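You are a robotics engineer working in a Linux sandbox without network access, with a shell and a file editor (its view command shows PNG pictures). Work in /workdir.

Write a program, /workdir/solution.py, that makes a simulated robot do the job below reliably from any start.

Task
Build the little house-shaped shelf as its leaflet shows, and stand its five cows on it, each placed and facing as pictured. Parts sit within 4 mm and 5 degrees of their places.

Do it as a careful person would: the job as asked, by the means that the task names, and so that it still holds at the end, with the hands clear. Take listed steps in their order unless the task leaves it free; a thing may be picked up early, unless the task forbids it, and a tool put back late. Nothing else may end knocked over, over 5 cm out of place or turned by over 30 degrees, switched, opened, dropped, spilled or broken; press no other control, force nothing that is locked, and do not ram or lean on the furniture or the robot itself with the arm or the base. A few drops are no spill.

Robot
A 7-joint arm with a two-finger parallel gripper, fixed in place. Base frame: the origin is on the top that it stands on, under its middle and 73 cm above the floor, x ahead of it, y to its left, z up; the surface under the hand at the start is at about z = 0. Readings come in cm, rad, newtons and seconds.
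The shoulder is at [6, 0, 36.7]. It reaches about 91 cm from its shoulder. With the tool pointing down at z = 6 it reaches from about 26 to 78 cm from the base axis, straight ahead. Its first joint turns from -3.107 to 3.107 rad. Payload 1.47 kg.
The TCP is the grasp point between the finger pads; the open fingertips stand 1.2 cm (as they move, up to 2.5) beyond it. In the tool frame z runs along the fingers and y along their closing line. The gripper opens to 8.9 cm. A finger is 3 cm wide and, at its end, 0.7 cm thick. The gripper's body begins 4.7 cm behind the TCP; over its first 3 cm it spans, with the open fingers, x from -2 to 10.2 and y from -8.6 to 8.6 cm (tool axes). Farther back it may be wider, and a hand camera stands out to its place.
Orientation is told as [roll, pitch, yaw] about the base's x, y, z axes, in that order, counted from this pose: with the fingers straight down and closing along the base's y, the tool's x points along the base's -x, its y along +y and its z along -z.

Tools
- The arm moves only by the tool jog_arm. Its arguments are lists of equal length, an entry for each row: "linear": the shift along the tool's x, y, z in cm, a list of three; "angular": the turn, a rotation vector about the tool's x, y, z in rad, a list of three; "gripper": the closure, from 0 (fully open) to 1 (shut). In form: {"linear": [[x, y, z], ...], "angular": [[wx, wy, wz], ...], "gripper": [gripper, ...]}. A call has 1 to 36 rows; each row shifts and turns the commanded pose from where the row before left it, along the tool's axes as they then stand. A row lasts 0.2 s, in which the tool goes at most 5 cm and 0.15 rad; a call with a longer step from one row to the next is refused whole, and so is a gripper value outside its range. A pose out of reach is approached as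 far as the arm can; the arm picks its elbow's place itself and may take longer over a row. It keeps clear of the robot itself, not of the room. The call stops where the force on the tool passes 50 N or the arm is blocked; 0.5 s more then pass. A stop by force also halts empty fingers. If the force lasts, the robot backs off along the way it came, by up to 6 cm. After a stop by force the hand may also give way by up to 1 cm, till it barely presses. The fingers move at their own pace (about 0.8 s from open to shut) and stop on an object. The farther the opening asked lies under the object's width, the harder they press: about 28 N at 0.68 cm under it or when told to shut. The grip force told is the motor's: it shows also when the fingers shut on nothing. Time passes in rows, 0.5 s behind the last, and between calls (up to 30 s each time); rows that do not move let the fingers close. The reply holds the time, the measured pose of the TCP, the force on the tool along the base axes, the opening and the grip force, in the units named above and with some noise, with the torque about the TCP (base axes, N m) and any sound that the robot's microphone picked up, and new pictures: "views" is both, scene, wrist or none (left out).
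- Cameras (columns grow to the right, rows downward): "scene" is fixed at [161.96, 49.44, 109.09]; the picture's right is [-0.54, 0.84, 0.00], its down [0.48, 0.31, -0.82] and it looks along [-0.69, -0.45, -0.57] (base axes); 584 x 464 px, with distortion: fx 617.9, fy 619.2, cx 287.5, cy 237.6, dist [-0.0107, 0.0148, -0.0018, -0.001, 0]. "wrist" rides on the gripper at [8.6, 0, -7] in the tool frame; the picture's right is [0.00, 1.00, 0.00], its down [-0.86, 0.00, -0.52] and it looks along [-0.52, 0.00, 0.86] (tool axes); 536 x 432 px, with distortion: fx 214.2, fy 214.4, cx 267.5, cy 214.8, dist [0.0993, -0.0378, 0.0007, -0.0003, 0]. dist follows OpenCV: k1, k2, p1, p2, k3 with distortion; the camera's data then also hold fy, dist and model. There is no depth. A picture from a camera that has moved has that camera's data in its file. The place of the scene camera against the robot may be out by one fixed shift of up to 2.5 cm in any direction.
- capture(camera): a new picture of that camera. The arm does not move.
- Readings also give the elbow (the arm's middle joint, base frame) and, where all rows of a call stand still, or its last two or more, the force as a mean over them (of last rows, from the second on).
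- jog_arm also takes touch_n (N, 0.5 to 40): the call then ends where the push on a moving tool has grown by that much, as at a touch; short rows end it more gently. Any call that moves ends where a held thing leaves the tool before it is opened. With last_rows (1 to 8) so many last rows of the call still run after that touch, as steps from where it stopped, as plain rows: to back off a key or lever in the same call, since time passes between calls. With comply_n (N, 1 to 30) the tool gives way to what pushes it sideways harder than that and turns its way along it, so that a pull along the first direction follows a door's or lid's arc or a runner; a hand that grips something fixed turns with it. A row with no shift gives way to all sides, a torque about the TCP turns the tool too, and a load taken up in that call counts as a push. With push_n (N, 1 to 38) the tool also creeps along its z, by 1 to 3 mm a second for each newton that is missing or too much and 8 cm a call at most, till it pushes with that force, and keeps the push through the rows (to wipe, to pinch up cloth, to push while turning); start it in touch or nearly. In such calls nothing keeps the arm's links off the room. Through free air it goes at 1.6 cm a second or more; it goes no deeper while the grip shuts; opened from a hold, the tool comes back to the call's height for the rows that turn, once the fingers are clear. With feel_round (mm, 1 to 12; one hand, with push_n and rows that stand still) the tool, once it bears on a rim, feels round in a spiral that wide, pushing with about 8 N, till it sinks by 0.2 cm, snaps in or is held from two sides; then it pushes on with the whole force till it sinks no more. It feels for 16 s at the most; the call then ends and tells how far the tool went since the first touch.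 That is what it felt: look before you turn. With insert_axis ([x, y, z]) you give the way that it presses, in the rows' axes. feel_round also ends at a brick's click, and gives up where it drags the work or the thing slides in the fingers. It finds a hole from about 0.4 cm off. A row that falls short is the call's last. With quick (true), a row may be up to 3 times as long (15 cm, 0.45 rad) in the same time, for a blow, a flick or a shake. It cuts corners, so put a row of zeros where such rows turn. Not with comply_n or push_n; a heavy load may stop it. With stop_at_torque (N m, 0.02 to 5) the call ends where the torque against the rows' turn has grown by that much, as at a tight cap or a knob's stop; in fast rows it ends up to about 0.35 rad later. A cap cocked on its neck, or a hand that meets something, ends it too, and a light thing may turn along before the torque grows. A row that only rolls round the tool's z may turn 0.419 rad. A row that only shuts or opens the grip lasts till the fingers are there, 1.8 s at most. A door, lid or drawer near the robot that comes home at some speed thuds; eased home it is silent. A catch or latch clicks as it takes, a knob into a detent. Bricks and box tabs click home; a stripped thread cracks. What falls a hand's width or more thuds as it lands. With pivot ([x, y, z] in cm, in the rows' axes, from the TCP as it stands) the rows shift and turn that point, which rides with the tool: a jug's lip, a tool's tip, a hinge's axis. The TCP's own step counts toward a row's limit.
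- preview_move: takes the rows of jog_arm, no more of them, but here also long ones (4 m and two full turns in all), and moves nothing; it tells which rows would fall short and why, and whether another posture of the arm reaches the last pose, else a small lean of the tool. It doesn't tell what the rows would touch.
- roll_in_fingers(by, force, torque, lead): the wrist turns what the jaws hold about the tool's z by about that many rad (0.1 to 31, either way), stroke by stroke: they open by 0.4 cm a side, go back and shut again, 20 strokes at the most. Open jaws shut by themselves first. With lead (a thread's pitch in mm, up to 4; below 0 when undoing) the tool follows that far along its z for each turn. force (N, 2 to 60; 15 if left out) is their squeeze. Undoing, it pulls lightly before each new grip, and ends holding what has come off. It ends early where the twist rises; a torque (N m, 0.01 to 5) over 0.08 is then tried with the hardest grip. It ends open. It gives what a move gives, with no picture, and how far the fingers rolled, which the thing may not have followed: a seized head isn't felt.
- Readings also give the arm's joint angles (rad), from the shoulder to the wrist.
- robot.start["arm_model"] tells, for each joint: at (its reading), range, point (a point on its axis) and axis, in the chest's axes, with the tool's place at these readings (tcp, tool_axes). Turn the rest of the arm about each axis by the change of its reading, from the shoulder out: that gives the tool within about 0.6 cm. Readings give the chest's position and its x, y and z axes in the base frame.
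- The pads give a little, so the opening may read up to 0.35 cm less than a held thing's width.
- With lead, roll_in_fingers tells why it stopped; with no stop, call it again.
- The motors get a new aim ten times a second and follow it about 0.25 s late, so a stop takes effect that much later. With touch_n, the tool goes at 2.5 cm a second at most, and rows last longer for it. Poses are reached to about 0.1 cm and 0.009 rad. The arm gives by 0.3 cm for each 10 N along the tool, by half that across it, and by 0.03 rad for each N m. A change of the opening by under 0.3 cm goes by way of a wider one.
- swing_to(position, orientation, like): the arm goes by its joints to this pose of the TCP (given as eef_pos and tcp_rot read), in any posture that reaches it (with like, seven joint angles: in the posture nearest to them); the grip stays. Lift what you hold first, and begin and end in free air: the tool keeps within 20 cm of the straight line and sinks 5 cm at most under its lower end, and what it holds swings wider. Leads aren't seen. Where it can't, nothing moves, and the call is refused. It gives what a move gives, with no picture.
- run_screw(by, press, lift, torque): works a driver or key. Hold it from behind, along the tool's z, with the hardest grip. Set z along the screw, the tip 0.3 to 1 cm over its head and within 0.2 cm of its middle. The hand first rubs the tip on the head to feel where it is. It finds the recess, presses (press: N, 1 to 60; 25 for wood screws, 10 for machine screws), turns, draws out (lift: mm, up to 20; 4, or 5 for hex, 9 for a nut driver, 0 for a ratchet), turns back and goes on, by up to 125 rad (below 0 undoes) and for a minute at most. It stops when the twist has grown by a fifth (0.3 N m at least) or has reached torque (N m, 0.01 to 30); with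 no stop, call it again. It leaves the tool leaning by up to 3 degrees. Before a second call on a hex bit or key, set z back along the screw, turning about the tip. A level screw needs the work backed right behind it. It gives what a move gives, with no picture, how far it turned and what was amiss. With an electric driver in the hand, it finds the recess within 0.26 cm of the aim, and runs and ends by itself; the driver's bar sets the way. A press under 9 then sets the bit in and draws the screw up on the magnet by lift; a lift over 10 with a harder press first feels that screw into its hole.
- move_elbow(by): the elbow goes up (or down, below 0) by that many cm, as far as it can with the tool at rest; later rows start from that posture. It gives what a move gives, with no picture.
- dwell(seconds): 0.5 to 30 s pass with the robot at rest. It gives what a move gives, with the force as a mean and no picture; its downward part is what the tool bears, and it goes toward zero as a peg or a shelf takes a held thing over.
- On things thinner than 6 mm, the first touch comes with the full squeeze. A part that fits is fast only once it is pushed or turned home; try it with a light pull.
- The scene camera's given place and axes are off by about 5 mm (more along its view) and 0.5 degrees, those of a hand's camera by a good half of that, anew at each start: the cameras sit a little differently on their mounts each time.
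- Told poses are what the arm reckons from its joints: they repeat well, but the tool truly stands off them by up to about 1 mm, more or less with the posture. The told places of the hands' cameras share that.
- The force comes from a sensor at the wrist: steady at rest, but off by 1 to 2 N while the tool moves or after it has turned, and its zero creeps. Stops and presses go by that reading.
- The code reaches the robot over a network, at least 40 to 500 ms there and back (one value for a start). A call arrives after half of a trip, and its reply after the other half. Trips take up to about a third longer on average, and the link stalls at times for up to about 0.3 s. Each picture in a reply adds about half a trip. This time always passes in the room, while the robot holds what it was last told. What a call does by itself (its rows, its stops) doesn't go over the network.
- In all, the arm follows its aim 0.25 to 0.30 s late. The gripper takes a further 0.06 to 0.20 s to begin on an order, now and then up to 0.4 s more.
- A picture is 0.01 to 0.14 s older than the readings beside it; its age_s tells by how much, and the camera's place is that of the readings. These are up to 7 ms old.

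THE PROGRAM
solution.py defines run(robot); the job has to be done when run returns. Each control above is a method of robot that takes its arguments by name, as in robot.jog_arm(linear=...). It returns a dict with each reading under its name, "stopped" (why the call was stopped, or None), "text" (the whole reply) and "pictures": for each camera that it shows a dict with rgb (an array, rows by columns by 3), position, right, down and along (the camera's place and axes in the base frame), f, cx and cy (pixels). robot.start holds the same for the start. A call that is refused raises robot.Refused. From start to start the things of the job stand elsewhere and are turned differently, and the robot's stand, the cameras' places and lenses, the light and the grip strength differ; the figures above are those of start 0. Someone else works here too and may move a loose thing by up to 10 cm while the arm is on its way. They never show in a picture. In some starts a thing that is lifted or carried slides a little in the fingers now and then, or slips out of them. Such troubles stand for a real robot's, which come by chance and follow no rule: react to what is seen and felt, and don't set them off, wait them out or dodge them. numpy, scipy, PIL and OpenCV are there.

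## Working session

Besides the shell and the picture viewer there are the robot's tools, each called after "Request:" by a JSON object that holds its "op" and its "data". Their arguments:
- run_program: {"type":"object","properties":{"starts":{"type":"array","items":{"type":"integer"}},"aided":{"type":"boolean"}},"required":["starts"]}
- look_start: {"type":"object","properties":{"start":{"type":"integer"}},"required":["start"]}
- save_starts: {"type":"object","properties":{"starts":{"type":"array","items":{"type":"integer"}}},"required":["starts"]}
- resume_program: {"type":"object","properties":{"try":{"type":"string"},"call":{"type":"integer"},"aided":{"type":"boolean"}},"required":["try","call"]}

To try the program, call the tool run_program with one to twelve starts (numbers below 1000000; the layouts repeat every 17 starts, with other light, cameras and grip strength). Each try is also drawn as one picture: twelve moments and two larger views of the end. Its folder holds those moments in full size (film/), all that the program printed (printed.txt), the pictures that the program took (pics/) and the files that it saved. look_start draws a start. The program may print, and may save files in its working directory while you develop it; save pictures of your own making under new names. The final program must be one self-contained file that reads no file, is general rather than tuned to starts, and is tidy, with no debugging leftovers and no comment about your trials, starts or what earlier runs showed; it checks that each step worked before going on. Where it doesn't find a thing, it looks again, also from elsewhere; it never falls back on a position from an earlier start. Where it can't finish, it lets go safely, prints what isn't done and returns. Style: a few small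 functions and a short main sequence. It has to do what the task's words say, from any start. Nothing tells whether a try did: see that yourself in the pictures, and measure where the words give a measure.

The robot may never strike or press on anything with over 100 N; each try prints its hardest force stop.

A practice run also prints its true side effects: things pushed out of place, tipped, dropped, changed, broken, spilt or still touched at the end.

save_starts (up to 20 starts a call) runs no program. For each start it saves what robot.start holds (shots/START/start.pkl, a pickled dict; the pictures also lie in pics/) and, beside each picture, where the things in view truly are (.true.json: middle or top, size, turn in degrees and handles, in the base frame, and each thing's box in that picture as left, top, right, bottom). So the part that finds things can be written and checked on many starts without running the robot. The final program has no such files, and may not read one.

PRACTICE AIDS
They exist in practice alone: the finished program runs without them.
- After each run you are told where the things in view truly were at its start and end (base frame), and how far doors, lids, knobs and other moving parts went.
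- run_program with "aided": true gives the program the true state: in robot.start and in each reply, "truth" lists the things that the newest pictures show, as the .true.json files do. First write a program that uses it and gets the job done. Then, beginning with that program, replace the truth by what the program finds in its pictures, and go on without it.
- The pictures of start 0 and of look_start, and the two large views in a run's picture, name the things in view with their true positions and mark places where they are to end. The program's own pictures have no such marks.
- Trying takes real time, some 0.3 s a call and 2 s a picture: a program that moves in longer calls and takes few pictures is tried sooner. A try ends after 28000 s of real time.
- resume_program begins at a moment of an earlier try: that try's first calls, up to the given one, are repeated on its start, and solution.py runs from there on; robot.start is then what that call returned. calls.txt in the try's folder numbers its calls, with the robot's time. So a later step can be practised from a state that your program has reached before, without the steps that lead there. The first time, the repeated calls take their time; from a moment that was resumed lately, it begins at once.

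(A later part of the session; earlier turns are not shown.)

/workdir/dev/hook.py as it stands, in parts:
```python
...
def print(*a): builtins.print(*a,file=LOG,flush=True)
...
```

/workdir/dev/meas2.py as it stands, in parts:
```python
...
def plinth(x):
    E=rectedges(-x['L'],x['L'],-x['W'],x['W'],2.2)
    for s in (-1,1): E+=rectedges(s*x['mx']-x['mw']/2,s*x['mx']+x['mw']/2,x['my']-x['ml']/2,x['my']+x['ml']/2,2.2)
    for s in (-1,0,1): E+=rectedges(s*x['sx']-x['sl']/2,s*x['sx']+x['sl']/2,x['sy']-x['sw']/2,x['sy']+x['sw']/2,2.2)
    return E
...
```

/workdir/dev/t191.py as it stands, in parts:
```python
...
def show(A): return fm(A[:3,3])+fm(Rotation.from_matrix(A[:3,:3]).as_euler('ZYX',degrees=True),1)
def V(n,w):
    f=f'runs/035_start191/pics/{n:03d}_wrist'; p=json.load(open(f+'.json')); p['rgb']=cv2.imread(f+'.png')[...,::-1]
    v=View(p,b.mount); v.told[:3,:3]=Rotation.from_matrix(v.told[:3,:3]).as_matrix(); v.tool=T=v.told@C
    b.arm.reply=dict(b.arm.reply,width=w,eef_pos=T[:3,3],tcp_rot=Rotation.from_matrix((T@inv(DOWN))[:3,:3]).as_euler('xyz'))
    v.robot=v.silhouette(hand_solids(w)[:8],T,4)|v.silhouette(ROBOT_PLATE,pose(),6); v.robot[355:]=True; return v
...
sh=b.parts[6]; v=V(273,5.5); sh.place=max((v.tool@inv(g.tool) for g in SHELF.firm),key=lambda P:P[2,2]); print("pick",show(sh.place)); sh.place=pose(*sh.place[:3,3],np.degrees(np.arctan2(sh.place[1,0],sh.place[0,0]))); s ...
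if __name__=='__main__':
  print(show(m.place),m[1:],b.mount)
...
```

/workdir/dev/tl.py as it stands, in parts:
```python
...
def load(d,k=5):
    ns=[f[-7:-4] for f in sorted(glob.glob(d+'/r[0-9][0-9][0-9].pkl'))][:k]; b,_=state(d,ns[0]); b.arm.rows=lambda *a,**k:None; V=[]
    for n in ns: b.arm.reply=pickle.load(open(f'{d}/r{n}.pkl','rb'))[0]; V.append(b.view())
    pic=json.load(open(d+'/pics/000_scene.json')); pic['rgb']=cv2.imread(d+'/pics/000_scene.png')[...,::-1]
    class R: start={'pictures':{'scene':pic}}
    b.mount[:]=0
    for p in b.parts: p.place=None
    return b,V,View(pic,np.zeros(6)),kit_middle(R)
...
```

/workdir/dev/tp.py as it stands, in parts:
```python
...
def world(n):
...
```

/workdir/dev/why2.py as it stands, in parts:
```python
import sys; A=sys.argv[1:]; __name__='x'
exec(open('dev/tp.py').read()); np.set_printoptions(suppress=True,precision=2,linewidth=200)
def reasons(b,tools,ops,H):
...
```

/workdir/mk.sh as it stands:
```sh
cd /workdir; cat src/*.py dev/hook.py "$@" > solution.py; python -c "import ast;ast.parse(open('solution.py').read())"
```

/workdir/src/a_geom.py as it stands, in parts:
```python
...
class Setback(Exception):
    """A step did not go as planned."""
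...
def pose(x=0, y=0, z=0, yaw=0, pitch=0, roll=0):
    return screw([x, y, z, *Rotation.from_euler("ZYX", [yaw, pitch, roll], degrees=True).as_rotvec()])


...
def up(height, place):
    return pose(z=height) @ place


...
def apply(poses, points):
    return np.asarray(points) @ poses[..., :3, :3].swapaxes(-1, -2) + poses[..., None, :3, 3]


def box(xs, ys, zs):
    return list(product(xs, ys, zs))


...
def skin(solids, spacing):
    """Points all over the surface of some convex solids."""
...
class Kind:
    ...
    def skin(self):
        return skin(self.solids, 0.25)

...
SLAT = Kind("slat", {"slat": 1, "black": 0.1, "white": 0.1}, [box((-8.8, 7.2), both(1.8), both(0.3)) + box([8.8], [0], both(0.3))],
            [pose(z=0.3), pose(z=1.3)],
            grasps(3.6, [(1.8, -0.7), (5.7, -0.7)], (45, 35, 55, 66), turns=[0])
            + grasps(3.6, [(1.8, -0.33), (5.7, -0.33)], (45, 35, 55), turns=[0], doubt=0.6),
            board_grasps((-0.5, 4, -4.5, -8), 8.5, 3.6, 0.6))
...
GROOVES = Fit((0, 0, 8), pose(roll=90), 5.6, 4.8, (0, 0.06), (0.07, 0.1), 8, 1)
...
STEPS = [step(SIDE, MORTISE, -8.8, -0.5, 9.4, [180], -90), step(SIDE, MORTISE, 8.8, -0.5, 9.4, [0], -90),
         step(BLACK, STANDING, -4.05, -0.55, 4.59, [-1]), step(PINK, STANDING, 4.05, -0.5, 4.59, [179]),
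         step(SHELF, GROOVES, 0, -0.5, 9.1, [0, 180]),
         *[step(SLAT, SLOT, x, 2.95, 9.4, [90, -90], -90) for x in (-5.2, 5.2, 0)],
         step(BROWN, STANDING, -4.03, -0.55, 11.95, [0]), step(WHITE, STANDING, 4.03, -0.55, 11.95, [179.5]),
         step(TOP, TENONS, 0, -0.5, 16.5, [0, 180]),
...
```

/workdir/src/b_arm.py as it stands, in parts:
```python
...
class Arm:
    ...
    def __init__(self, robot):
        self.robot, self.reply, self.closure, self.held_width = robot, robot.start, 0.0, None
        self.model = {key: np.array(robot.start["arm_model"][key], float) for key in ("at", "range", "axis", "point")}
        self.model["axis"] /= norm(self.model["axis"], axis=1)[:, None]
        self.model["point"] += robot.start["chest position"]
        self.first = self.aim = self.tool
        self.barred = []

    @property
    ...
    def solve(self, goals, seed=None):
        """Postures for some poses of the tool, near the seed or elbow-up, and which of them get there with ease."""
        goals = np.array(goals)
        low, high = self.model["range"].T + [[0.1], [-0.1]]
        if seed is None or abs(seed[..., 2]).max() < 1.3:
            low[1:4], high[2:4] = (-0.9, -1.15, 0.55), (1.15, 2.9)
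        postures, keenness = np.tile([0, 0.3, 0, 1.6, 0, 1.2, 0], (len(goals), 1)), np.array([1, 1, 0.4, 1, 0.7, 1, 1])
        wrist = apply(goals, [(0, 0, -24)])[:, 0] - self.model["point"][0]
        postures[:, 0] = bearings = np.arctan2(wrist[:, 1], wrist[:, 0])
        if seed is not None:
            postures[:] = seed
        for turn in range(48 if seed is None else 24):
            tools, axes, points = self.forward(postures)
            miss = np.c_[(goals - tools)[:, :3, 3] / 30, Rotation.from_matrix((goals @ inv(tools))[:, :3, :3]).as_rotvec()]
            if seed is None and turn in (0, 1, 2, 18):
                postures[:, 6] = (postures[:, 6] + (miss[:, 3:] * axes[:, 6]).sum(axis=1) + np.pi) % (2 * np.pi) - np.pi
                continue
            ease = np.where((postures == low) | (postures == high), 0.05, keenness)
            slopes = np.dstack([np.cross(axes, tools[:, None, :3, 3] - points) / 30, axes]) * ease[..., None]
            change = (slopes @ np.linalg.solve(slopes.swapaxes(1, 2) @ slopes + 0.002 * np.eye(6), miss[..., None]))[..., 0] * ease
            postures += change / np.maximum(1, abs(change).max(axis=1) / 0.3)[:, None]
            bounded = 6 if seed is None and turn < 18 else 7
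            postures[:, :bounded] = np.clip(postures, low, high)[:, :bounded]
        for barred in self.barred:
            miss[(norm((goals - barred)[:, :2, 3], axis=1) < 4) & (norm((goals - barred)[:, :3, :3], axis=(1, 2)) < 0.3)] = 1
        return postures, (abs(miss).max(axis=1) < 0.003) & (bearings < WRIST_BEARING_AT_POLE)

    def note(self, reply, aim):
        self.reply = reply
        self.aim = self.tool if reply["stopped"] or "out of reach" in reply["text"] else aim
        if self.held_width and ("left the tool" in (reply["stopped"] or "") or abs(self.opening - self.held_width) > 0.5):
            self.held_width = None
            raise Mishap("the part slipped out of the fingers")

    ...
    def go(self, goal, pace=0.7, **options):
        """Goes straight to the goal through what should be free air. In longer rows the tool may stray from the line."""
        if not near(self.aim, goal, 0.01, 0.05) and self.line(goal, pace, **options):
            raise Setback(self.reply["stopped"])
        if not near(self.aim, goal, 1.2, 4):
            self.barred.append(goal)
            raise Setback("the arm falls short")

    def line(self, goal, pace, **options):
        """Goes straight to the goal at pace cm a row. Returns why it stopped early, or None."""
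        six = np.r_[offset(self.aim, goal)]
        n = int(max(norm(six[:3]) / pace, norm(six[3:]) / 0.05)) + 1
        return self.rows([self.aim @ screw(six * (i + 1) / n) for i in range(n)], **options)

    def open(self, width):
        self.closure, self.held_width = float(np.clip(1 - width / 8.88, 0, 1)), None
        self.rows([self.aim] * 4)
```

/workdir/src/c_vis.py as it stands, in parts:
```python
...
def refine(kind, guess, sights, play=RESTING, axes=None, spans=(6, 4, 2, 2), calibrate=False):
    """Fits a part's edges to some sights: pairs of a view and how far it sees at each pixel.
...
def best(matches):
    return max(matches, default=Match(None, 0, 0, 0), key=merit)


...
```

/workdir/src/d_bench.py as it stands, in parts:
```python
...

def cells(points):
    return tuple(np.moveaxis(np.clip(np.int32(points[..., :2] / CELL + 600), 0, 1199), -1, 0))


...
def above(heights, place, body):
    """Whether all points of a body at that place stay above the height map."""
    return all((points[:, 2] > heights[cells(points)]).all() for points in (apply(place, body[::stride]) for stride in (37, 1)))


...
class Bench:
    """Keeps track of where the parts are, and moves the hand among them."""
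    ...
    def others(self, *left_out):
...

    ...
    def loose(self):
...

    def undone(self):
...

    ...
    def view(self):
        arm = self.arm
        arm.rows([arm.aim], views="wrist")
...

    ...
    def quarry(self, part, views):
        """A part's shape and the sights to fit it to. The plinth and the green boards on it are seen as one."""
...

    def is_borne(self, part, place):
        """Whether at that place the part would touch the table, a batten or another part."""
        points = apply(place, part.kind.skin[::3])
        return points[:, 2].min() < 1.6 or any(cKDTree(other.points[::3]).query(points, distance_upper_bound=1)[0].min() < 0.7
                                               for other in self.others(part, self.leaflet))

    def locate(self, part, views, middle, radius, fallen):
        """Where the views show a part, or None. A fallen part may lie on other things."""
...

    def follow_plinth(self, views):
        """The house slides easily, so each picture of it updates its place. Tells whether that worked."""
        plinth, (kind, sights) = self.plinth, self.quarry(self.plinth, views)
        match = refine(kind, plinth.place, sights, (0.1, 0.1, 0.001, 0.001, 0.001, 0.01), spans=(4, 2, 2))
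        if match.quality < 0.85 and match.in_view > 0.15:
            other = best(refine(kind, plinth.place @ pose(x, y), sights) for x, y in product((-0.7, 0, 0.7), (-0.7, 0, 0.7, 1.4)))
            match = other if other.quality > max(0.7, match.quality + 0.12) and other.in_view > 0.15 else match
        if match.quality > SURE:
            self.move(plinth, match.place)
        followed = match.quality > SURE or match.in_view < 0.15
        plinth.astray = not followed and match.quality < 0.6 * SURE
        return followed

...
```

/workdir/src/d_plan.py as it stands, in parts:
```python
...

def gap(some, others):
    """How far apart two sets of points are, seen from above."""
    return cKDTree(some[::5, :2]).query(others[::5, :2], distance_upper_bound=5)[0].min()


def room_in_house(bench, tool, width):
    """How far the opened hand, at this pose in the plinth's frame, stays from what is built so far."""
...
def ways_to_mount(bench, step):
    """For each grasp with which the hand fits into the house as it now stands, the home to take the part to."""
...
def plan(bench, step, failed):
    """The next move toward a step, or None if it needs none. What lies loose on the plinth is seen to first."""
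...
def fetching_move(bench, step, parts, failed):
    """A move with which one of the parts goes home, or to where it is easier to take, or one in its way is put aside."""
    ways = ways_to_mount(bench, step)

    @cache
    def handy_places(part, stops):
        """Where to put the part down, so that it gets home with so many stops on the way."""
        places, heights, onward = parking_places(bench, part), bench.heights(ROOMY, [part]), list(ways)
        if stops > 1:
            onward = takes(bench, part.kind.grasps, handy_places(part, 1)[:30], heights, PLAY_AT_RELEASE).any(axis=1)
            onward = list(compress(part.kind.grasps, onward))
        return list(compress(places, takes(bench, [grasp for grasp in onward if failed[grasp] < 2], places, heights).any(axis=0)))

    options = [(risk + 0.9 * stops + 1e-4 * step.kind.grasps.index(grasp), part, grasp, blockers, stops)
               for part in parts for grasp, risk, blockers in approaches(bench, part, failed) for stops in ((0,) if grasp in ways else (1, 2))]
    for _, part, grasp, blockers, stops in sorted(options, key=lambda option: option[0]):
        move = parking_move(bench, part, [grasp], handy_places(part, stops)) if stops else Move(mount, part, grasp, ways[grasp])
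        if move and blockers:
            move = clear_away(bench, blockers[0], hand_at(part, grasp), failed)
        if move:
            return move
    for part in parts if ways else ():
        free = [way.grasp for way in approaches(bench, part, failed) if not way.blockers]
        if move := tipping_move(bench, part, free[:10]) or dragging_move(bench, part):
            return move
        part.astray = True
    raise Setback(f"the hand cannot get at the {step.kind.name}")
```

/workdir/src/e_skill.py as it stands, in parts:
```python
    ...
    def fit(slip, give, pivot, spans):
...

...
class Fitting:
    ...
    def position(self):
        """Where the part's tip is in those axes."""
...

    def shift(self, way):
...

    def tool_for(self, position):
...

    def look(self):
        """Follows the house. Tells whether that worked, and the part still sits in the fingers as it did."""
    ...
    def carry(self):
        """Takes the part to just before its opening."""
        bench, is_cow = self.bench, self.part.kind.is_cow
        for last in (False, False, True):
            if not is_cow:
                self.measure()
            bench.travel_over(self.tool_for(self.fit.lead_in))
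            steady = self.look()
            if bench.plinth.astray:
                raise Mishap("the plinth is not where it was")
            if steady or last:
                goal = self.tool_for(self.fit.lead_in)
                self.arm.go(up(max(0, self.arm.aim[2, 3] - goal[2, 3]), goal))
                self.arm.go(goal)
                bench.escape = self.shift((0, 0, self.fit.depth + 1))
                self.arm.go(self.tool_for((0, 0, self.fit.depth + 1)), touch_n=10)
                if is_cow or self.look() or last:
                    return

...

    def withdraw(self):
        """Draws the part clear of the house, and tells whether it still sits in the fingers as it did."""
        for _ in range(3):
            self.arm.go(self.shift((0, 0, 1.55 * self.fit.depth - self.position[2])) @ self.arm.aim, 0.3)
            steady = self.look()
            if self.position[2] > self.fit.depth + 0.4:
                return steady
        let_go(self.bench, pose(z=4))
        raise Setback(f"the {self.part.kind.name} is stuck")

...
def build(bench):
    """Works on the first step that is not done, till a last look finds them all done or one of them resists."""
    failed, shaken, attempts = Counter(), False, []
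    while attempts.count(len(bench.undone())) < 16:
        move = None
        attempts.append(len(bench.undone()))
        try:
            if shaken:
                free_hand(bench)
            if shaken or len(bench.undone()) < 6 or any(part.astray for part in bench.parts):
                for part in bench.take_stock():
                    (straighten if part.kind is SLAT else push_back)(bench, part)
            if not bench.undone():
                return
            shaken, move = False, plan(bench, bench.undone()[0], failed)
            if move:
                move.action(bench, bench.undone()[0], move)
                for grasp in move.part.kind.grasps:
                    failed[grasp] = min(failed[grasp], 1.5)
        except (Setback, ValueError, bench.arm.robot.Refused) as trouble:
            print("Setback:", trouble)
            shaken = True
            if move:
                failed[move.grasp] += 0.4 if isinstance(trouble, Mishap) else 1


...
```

View /workdir/v/a.png

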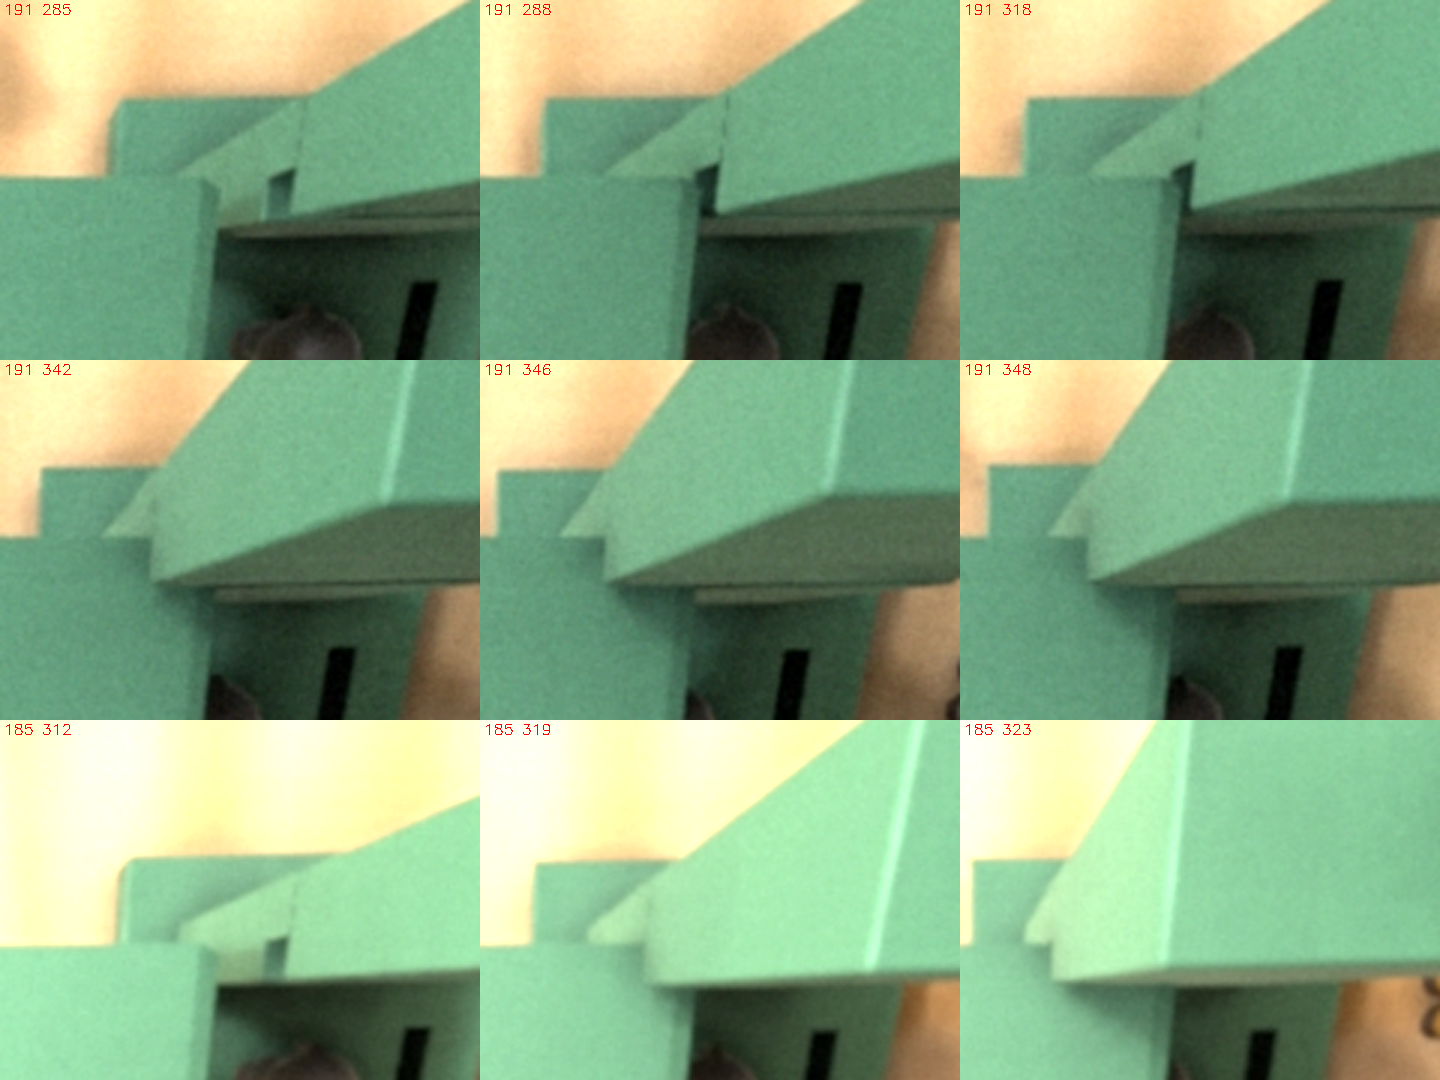

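```bash
cd /workdir/dev && cat ed.py && cat > p.py <<'E'
import glob
def sub(a,b):
    fs=[f for f in glob.glob('../src/*.py') if a in open(f).read()]
    assert len(fs)==1 and open(fs[0]).read().count(a)==1,(a,fs)
    t=open(fs[0]).read().replace(a,b); open(fs[0],'w').write(t)
sub('''    def is_borne(self, part, place):
        """Whether at that place the part would touch the table, a batten or another part."""
        points = apply(place, part.kind.skin[::3])
        return points[:, 2].min() < 1.6 or any(cKDTree(other.points[::3]).query(points, distance_upper_bound=1)[0].min() < 0.7
                                               for other in self.others(part, self.leaflet))
''','''    def is_level(self, points):
        """Whether neither battens nor foreign things are known to lie under some points."""
        return self.bare is None or (self.bare.query(points[:, :2])[0].max() < 1.5
                                     and all(gap(points, apply(place, kind.skin)) > 2.5 for kind, place in self.racks))

    def is_borne(self, part, place):
        """Whether the part could lie like that. On level ground a board is never slightly tilted, though it may look so."""
        points = apply(place, part.kind.skin[::3])
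        if any(cKDTree(other.points[::3]).query(points, distance_upper_bound=1)[0].min() < 0.7 for other in self.others(part, self.leaflet)):
            return True
        tilted = not part.kind.is_cow and 0.025 < norm(place[2, :2]) < 0.26
        return points[:, 2].min() < 1.6 and not (tilted and self.is_level(points))
''')
g='''def gap(some, others):
    """How far apart two sets of points are, seen from above."""
    return cKDTree(some[::5, :2]).query(others[::5, :2], distance_upper_bound=5)[0].min()


'''
sub(g,''); sub('def cells(points):',g+'def cells(points):')
sub('''    def follow_plinth(self, views):
        """The house slides easily, so each picture of it updates its place. Tells whether that worked."""
        plinth, (kind, sights) = self.plinth, self.quarry(self.plinth, views)
        match = refine(kind, plinth.place, sights,''','''    def follow_plinth(self, views, shift=np.eye(4)):
        """The house slides easily, so each picture of it updates its place. Tells whether it is there, or shifted by about that."""
        plinth, (kind, sights) = self.plinth, self.quarry(self.plinth, views)
        match = refine(kind, shift @ plinth.place, sights,''')
sub('best(refine(kind, plinth.place @ pose(x, y), sights)','best(refine(kind, shift @ plinth.place @ pose(x, y), sights)')
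sub('''    def withdraw(self):
        """Draws the part clear of the house, and tells whether it still sits in the fingers as it did."""
        for _ in range(3):
            self.arm.go(self.shift((0, 0, 1.55 * self.fit.depth - self.position[2])) @ self.arm.aim, 0.3)
            steady = self.look()
''','''    def house_came_along(self, pull):
        views = [self.bench.view()]
        return not self.bench.follow_plinth(views) and self.bench.follow_plinth(views, pull)

    def withdraw(self):
        """Draws the part clear of the house, and tells whether it still sits in the fingers as it did. A wedged part is let go."""
        for _ in range(3):
            pull = self.shift((0, 0, 1.55 * self.fit.depth - self.position[2]))
            self.arm.go(pull @ self.arm.aim, 0.3)
            steady = self.look()
            if self.fit is GROOVES and not steady and self.house_came_along(pull):
                break
''')
sub('''                goal = self.tool_for(self.fit.lead_in)
                self.arm.go(up(max(0, self.arm.aim[2, 3] - goal[2, 3]), goal))
                self.arm.go(goal)
''','''                self.arm.descend(self.tool_for(self.fit.lead_in))
''')
sub('''    def line(self, goal, pace, **options):''','''    def descend(self, goal):
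        """Goes over the goal, staying as high as the arm reaches there, and then down to it."""
        tools = [up(height, goal) for height in np.linspace(max(0, self.aim[2, 3] - goal[2, 3]), 0, 16)]
        self.go(tools[self.solve(tools, self.joints)[1].argmax()])
        self.go(goal)

    def line(self, goal, pace, **options):''')
sub('norm((goals - barred)[:, :2, 3], axis=1) < 4','norm((goals - barred)[:, :3, 3], axis=1) < 4.5')
sub('''        part.astray = True
    raise Setback(f"the hand cannot''','''        part.astray = True
    bench.arm.barred.clear()
    raise Setback(f"the hand cannot''')
sub('''    failed, shaken, attempts = Counter(), False, []
    while attempts.count(len(bench.undone())) < 16:
        move = None
''','''    failed, shaken, attempts, stalls = Counter(), False, [], 0
    while attempts.count(len(bench.undone())) < 16 and stalls < 5:
        move, stalls = None, stalls + 1
''')
sub('''            shaken, move = False, plan(bench, bench.undone()[0], failed)
''','''            shaken, stalls, move = False, 0, plan(bench, bench.undone()[0], failed)
''')
E
python p.py && cd .. && cat > dev/t191c.py <<'E'
__name__='x'; exec(open('dev/t191.py').read())
b.held=None; vs=[V(n,6.8) for n in (260,263,266,253,255)]; mid=sh.place[:3,3]
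b.bare=cKDTree(np.array(box(range(0,90),range(-50,5),[0]))[:,:2]); b.leaflet.place=pose(55.7,-52,0,-89)
print(show(b.locate(sh,vs,mid,10,True)))
E
python dev/t191c.py; cat > dev/t185.py <<'E'
exec(open('dev/tp.py').read().split("if __name__")[0])
np.set_printoptions(suppress=True,linewidth=200,precision=2)
b=world(15)
for s in STEPS[:5]:
    p=[p for p in b.loose() if p.kind is s.kind][0]; p.home=s.homes[0]
P=b.plinth.place
for d in (0,.5,1,1.5,2,3):
  b.move(b.plinth,P@pose(y=d)); s=STEPS[5]; w=ways_to_mount(b,s)
  print(d,[(SLAT.firm.index(g),b.arm.solve([b.plinth.place@pose(0,1,z)@h@g.tool for z in range(25)])[1].sum()) for g,h in w.items()])
E
python dev/t185.py; python - <<'E'
import pickle,numpy as np
L=pickle.load(open('/workdir/dev/layouts.pkl','rb'))
print([(n,[ (t['centre'][:2],t['yaw']) for t in L[n] if 'plinth' in t['name']][0]) for n in range(17)])
E
```

```text
def sub(f,a,b):
    f='/workdir/'+(f if '/' in f else 'src/'+f.removesuffix('.py')+'.py'); s=open(f).read(); assert s.count(a)==1,(s.count(a),a); open(f,'w').write(s.replace(a,b))
def cut(f,a,z,b):
    f='/workdir/'+(f if '/' in f else 'src/'+f.removesuffix('.py')+'.py'); s=open(f).read(); assert s.count(a)==1,(s.count(a),a); i=s.index(a); j=s.index(z,i+1) if z else len(s); open(f,'w').write(s[:i]+b+s[j:])
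pick (45.82 -10.12 0.78)(-156.3 -0.3 5.4)
(45.86 -10.15 0.57)(23.6 0.0 -0.0)
0 [(7, np.int64(9)), (3, np.int64(13))]
0.5 [(3, np.int64(11))]
1 [(3, np.int64(9))]
1.5 []
2 []
3 []
[(0, ([35.0, -32.1], -176.0)), (1, ([35.3, -31.2], 178.0)), (2, ([40.3, -26.5], -171.0)), (3, ([44.6, -27.3], -177.0)), (4, ([49.0, -25.3], -178.0)), (5, ([40.8, -29.1], -175.0)), (6, ([34.9, -27.7], 176.0)), (7, ([28.6, -31.0], -94.0)), (8, ([37.1, -28.5], 173.0)), (9, ([31.1, -39.4], -91.0)), (10, ([39.0, -24.0], 177.0)), (11, ([40.2, 29.3], 10.0)), (12, ([49.1, -31.8], 179.0)), (13, ([41.6, -6.2], -134.0)), (14, ([38.8, -24.5], -176.0)), (15, ([54.0, -32.4], 175.0)), (16, ([45.5, -25.5], -180.0))]
```

```bash
cd /workdir/dev && python - <<'E'
exec(open('p.py').read().split("sub('''")[0])
sub('        self.barred = []\n','        self.barred, self.least_bend = [], 0.55\n')
sub('(-0.9, -1.15, 0.55), (1.15, 2.9)','(-0.9, -1.15, self.least_bend), (1.15, 2.9)')
sub('    bench.arm.barred.clear()\n','    bench.arm.stretch()\n')
sub('''    def note(self, reply, aim):''','''    def stretch(self):
        """Allows a straighter elbow from now on, and another try at the poses where the arm fell short."""
        self.barred, self.least_bend = [], 0.35

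    def note(self, reply, aim):''')
E
cd .. && sed -i 's/^P=b.plinth.place/P=b.plinth.place; b.arm.stretch()/; s/(0,.5,1,1.5,2,3)/(0,1.5,2,2.5,3,4)/' dev/t185.py && python dev/t185.py
cat > dev/x1.py <<'E'
del STEPS[6:]
Bench.is_level=lambda *a:False
E
sh mk.sh dev/x1.py; cat dev/rg.sh
```

```text
0 [(7, np.int64(10)), (3, np.int64(14))]
1.5 [(3, np.int64(9))]
2 []
2.5 []
3 []
4 []
# rg.sh 015s0 from to : log between call numbers
awk -v a=$2 -v b=$3 '/^    #/{n=substr($1,2)+0} n>=a&&n<=b' runs/$(echo $1 | sed s/s/_start/)/log.txt | awk -v all=${4:-0} 'all||!/^    #/ || /stopped|\[/' | sed -e 's/; the commanded pose is now the measured one//; s/q([^)]*)//; s/views=wrist/V/; s/stopped in row/st/' -e 's/grooved side board/side/;s/pointed back slat/slat/;s/little //;s/sliding shelf board/shelf/;s/^ *//; s/\([ (-]\)0\.\([0-9]\)/\1.\2/g' | cut -c1-170
```

Request:
{"op": "run_program", "data": {"starts": [185,191], "aided": true}}

```text
start 185: the program ran to its end; ended at 904 s after 412 calls; force stops 0; side effects: none; picture: runs/037_start185/film.png
truly, at the start (base frame, cm): green plinth middle [54.0, -32.4, 1.1], turned 175.0 degrees; grooved side board middle [82.3, -16.8, 1.7], turned 60.0 degrees; grooved side board middle [74.5, -12.3, 1.7], turned 60.0 degrees; pointed back slat middle [34.6, -20.9, 1.3], turned -178.0 degrees; pointed back slat middle [27.9, -21.1, 1.3], turned -178.0 degrees; pointed back slat middle [21.2, -21.3, 1.3], turned -178.0 degrees; sliding shelf board middle [57.6, -10.2, 0.5], turned 52.0 degrees; slotted top board middle [75.7, -43.5, 0.5], turned -175.0 degrees; gable roof middle [27.0, -41.8, 5.6], turned 174.0 degrees; little black cow middle [21.1, -52.1, 2.4], turned -102.0 degrees; little pink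 cow middle [84.1, -30.3, 2.4], turned 107.0 degrees; little brown cow middle [46.8, -45.0, 2.4], turned -26.0 degrees; little white cow middle [56.0, -44.6, 2.4], turned 97.0 degrees; little yellow cow middle [60.9, -42.4, 2.4], turned 95.0 degrees; starred arch middle [4.0, -31.0, 3.2], turned -90.0 degrees; pine batten frame middle [27.9, -20.8, 0.5], turned -178.0 degrees
truly, at the end (base frame, cm): green plinth middle [54.0, -32.4, 1.1], turned 175.0 degrees; grooved side board middle [45.3, -31.2, 9.4], turned -5.0 degrees; grooved side board middle [62.9, -32.6, 9.4], turned 175.0 degrees; pointed back slat middle [59.0, -35.7, 9.3], turned -5.0 degrees; pointed back slat middle [27.9, -21.1, 1.3], turned -178.0 degrees; pointed back slat middle [21.2, -21.3, 1.3], turned -178.0 degrees; sliding shelf board middle [54.0, -31.9, 9.1], turned -5.0 degrees; slotted top board middle [75.7, -43.5, 0.5], turned -175.0 degrees; gable roof middle [48.9, -12.9, 5.6], turned 60.0 degrees; little black cow middle [58.1, -32.3, 4.6], turned 175.0 degrees; little pink cow middle [50.1, -31.5, 4.6], turned -4.0 degrees; little brown cow middle [46.8, -45.0, 2.4], turned -26.0 degrees; little white cow middle [56.0, -44.6, 2.4], turned 97.0 degrees; little yellow cow middle [60.9, -42.4, 2.4], turned 95.0 degrees; pine batten frame middle [27.9, -20.8, 0.5], turned -178.0 degrees

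start 191: the program ran to its end; ended at 661 s after 320 calls; force stops 0; side effects: none; picture: runs/037_start191/film.png
truly, at the start (base frame, cm): green plinth middle [49.0, -25.3, 1.1], turned -178.0 degrees; grooved side board middle [81.9, -17.7, 1.7], turned 84.0 degrees; grooved side board middle [73.0, -16.8, 1.7], turned 84.0 degrees; pointed back slat middle [31.1, -24.4, 1.3], turned 174.0 degrees; pointed back slat middle [24.4, -23.7, 1.3], turned 174.0 degrees; pointed back slat middle [17.7, -23.1, 1.3], turned 174.0 degrees; sliding shelf board middle [42.1, -5.7, 0.5], turned 31.0 degrees; slotted top board middle [78.0, -34.3, 0.5], turned 177.0 degrees; gable roof middle [18.9, -48.6, 5.6], turned 90.0 degrees; little black cow middle [45.7, -34.8, 2.4], turned 91.0 degrees; little pink cow middle [64.1, -36.5, 2.4], turned 94.0 degrees; little brown cow middle [59.1, -13.2, 2.4], turned -13.0 degrees; little white cow middle [55.2, -37.6, 2.4], turned 91.0 degrees; little yellow cow middle [39.1, -37.4, 2.4], turned -174.0 degrees
truly, at the end (base frame, cm): green plinth middle [48.9, -25.3, 1.1], turned -178.0 degrees; grooved side board middle [40.1, -25.2, 9.4], turned 2.0 degrees; grooved side board middle [57.7, -24.5, 9.4], turned -178.0 degrees; pointed back slat middle [31.1, -24.4, 1.3], turned 174.0 degrees; pointed back slat middle [54.2, -28.2, 9.3], turned 2.0 degrees; pointed back slat middle [17.7, -23.1, 1.3], turned 174.0 degrees; sliding shelf board middle [48.8, -24.8, 9.1], turned -178.0 degrees; slotted top board middle [78.0, -34.3, 0.5], turned 177.0 degrees; gable roof middle [18.9, -48.6, 5.6], turned 90.0 degrees; little black cow middle [52.8, -24.4, 4.6], turned 180.0 degrees; little pink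 cow middle [44.8, -24.9, 4.6], turned 0.0 degrees; little brown cow middle [59.1, -13.2, 2.4], turned -13.0 degrees; little white cow middle [55.2, -37.6, 2.4], turned 91.0 degrees; little yellow cow middle [39.1, -37.4, 2.4], turned -174.0 degrees; pine batten frame middle [24.4, -23.4, 0.5], turned 174.0 degrees
```

```bash
cd /workdir; grep -n "PLAN" runs/037_start185/log.txt | tail -4; sh dev/rg.sh 037s185 372 400 1 | cut -c1-130 | head -50; grep "PLAN" runs/037_start191/log.txt | tail -4; grep -E "find.*shelf|push#2[3-9]|hold#2[3-9]|house#2[3-9]" runs/037_start191/log.txt | cut -c1-160
```

```text
344:PLAN#254 pink cow : 11 g4 home
395:PLAN#290 shelf board : 6 g1 home
470:PLAN#333 slat : 2 g0 park(49 -13 0)
506:PLAN#357 slat : 7 g3 home
#372 swi 0  t830 (46.06 -27.83 31.50) F(.0 -.3 -.2) w 3.59 27.8   
#373 swi 0  t832 (52.71 -28.26 31.95) F(.1 -.2 -.1) w 3.59 27.9   
#374 swi 0  t834 (59.65 -27.59 33.46) F(.3 -.1 -.3) w 3.59 27.8   
#375 jog 1 V t835 (59.62 -27.59 33.49) F(.3 -.1 -.2) w 3.59 27.6   
#376 swi 0  t837 (57.59 -37.54 33.20) F(.1 -.2 -.2) w 3.59 28.1   
#377 jog 1 V t838 (57.55 -37.48 33.17) F(.2 -.3 -.3) w 3.59 27.4   
TRUE side (8.8 -.4 9.4) .0 0
TRUE side (-8.8 -.7 9.4) .0 0
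TRUE slat (-4.1 3.0 29.6) -1.0 2
house#377 q0.89 v1.00 (-.04 -.14 -.00)(.0 .0 .4)
#378 jog 12  t842 (58.68 -38.40 25.14) F(.4 .0 -.0) w 3.59 28.0   
#379 jog 14  t845 (58.77 -38.31 15.79) F(.5 -.2 -.3) w 3.59 27.7   
#380 jog 2 touch=10 t846 (58.81 -37.31 15.45) F(-.1 -.1 -.3) w 3.59 27.3   
#381 jog 1 V t847 (58.79 -37.32 15.40) F(-.1 -.2 -.3) w 3.59 27.8   
TRUE side (8.8 -.5 9.4) .0 0
TRUE side (-8.8 -.6 9.4) .0 0
TRUE slat (-5.2 2.8 11.8) .0 1
hold#381 q0.79/0.84 v0.51 (.00 -.22 -.23)(1.2 -.0 .0)
#382 jog 3  t851 (58.89 -37.22 14.87) F(.1 .1 -.2) w 3.59 27.7   
#383 jog 1  t852 (58.88 -37.23 14.73) F(-.2 .1 -.3) w 3.59 27.7   
#384 jog 1  t852 (58.85 -37.17 14.87) F(.2 .1 -.2) w 3.59 28.1   
#385 jog 1  t853 (58.85 -37.17 14.85) F(-.0 .1 -.3) w 3.59 28.0   
#386 jog 21 touch=4 t856 (58.87 -37.19 14.59) F(.1 -.3 .8) w 3.59 27.2  st 11 
push#386 to .80 at (-.005 -.030 1.774) TOUCH
#387 jog 3  t858 (58.84 -37.20 15.34) F(.0 -.1 -.1) w 3.59 27.2   
#388 jog 1 V t859 (58.85 -37.22 15.34) F(-.0 .0 -.2) w 3.59 27.8   
TRUE side (-8.9 -.6 9.4) .0 0
TRUE slat (-5.2 2.7 11.8) 1.0 1
TRUE shelf (.1 -.5 9.1) .0 0
TRUE black cow (-4.1 -.4 4.6) .0 0
#389 jog 3  t860 (58.76 -37.34 14.75) F(.0 -.1 -.2) w 3.59 27.3   
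#390 jog 1  t861 (58.76 -37.34 14.74) F(-.1 -.1 -.2) w 3.59 27.8   
#391 jog 1  t862 (58.76 -37.34 14.74) F(-.1 -.2 -.1) w 3.59 27.7   
#392 jog 1  t863 (58.76 -37.34 14.74) F(.0 -.1 -.1) w 3.59 27.7   
#393 jog 18 touch=4 t868 (58.70 -37.29 13.78) F(-.3 .8 .0) w 3.59 27.0   
push#393 to .80 at (.012 -.007 .890) 
#394 jog 10 touch=4 t870 (58.73 -37.29 12.88) F(-.3 .3 1.9) w 3.59 27.7   
push#394 to -.10 at (-.021 -.007 -.010) 
#395 jog 4  t872 (58.70 -37.29 12.79) F(.0 .0 .0) w 4.1 .1   
#396 jog 7  t874 (58.62 -38.32 15.71) F(.0 -.1 -.1) w 4.1 .1   
#397 jog 12  t877 (58.54 -38.35 23.70) F(-.2 -.0 -.2) w 4.1 .0   
#398 swi 0  t879 (60.21 -37.26 23.32) F(-.1 -.2 -.6) w 4.1 .1   
#399 swi 0  t881 (60.17 -36.46 23.30) F(-.3 -.3 -.8) w 4.1 .0   
#400 swi 0  t883 (58.91 -35.67 23.45) F(-.1 -.1 -1.0) w 4.1 .0   
PLAN#150 black cow : 14 g4 home
PLAN#185 pink cow : 11 g4 home
PLAN#225 shelf board : 6 g1 home
PLAN#273 slat : 7 g0 home
  find#232 shelf  True  q0.99 v0.81 (-0.00 -0.01 0.01)(-0.0 0.0 0.0) 
  hold#242 q0.19/0.96 v0.56 (0.07 -0.07 0.01)(-0.1 -0.1 0.0)
  push#254 to 4.80 at (-0.005 0.052 4.686) 
  push#258 to 3.80 at (0.025 0.041 3.885) 
  push#260 to 2.20 at (-0.040 0.040 2.274) 
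  push#263 to 0.00 at (0.003 -0.004 0.030) 
  house#288 q0.00 v0.00 (0.00 0.00 -0.00)(-0.0 -0.0 -0.0)
  house#290 q0.98 v0.37 (0.12 -0.07 -0.00)(0.0 0.0 -0.2)
  push#299 to 0.80 at (-0.002 0.011 0.871) 
```

```bash
cd /workdir && cat > dev/t191d.py <<'E'
__name__='x'; exec(open('dev/t191.py').read())
for n,y,back in ((348,2.79,4.4),(290,.05,3.9),(307,.54,3.9)):
    b.move(b.plinth,P0@pose(y=y)); v=V(n,5.5); pull=pose(*-back*P0[:3,1])
    print(n,not b.follow_plinth([v]) and b.follow_plinth([v],pull),show(inv(P0)@b.plinth.place))
E
python dev/t191d.py; cat src/*.py > solution.py; cp solution.py dev/sol_038.py; grep -c -i -E "pickle|truth|hook" solution.py; awk 'length>150' solution.py; python -m pyflakes solution.py 2>&1 | head; python -c "import solution"
```

```text
pick (45.82 -10.12 0.78)(-156.3 -0.3 5.4)
348 True (-0.05 -1.33 -0.00)(-0.4 -0.0 0.0)
290 False (-0.03 0.53 0.00)(-0.1 -0.0 -0.0)
307 False (-0.02 0.94 -0.00)(-0.2 -0.0 0.0)
0
python3.13: No module named pyflakes
```

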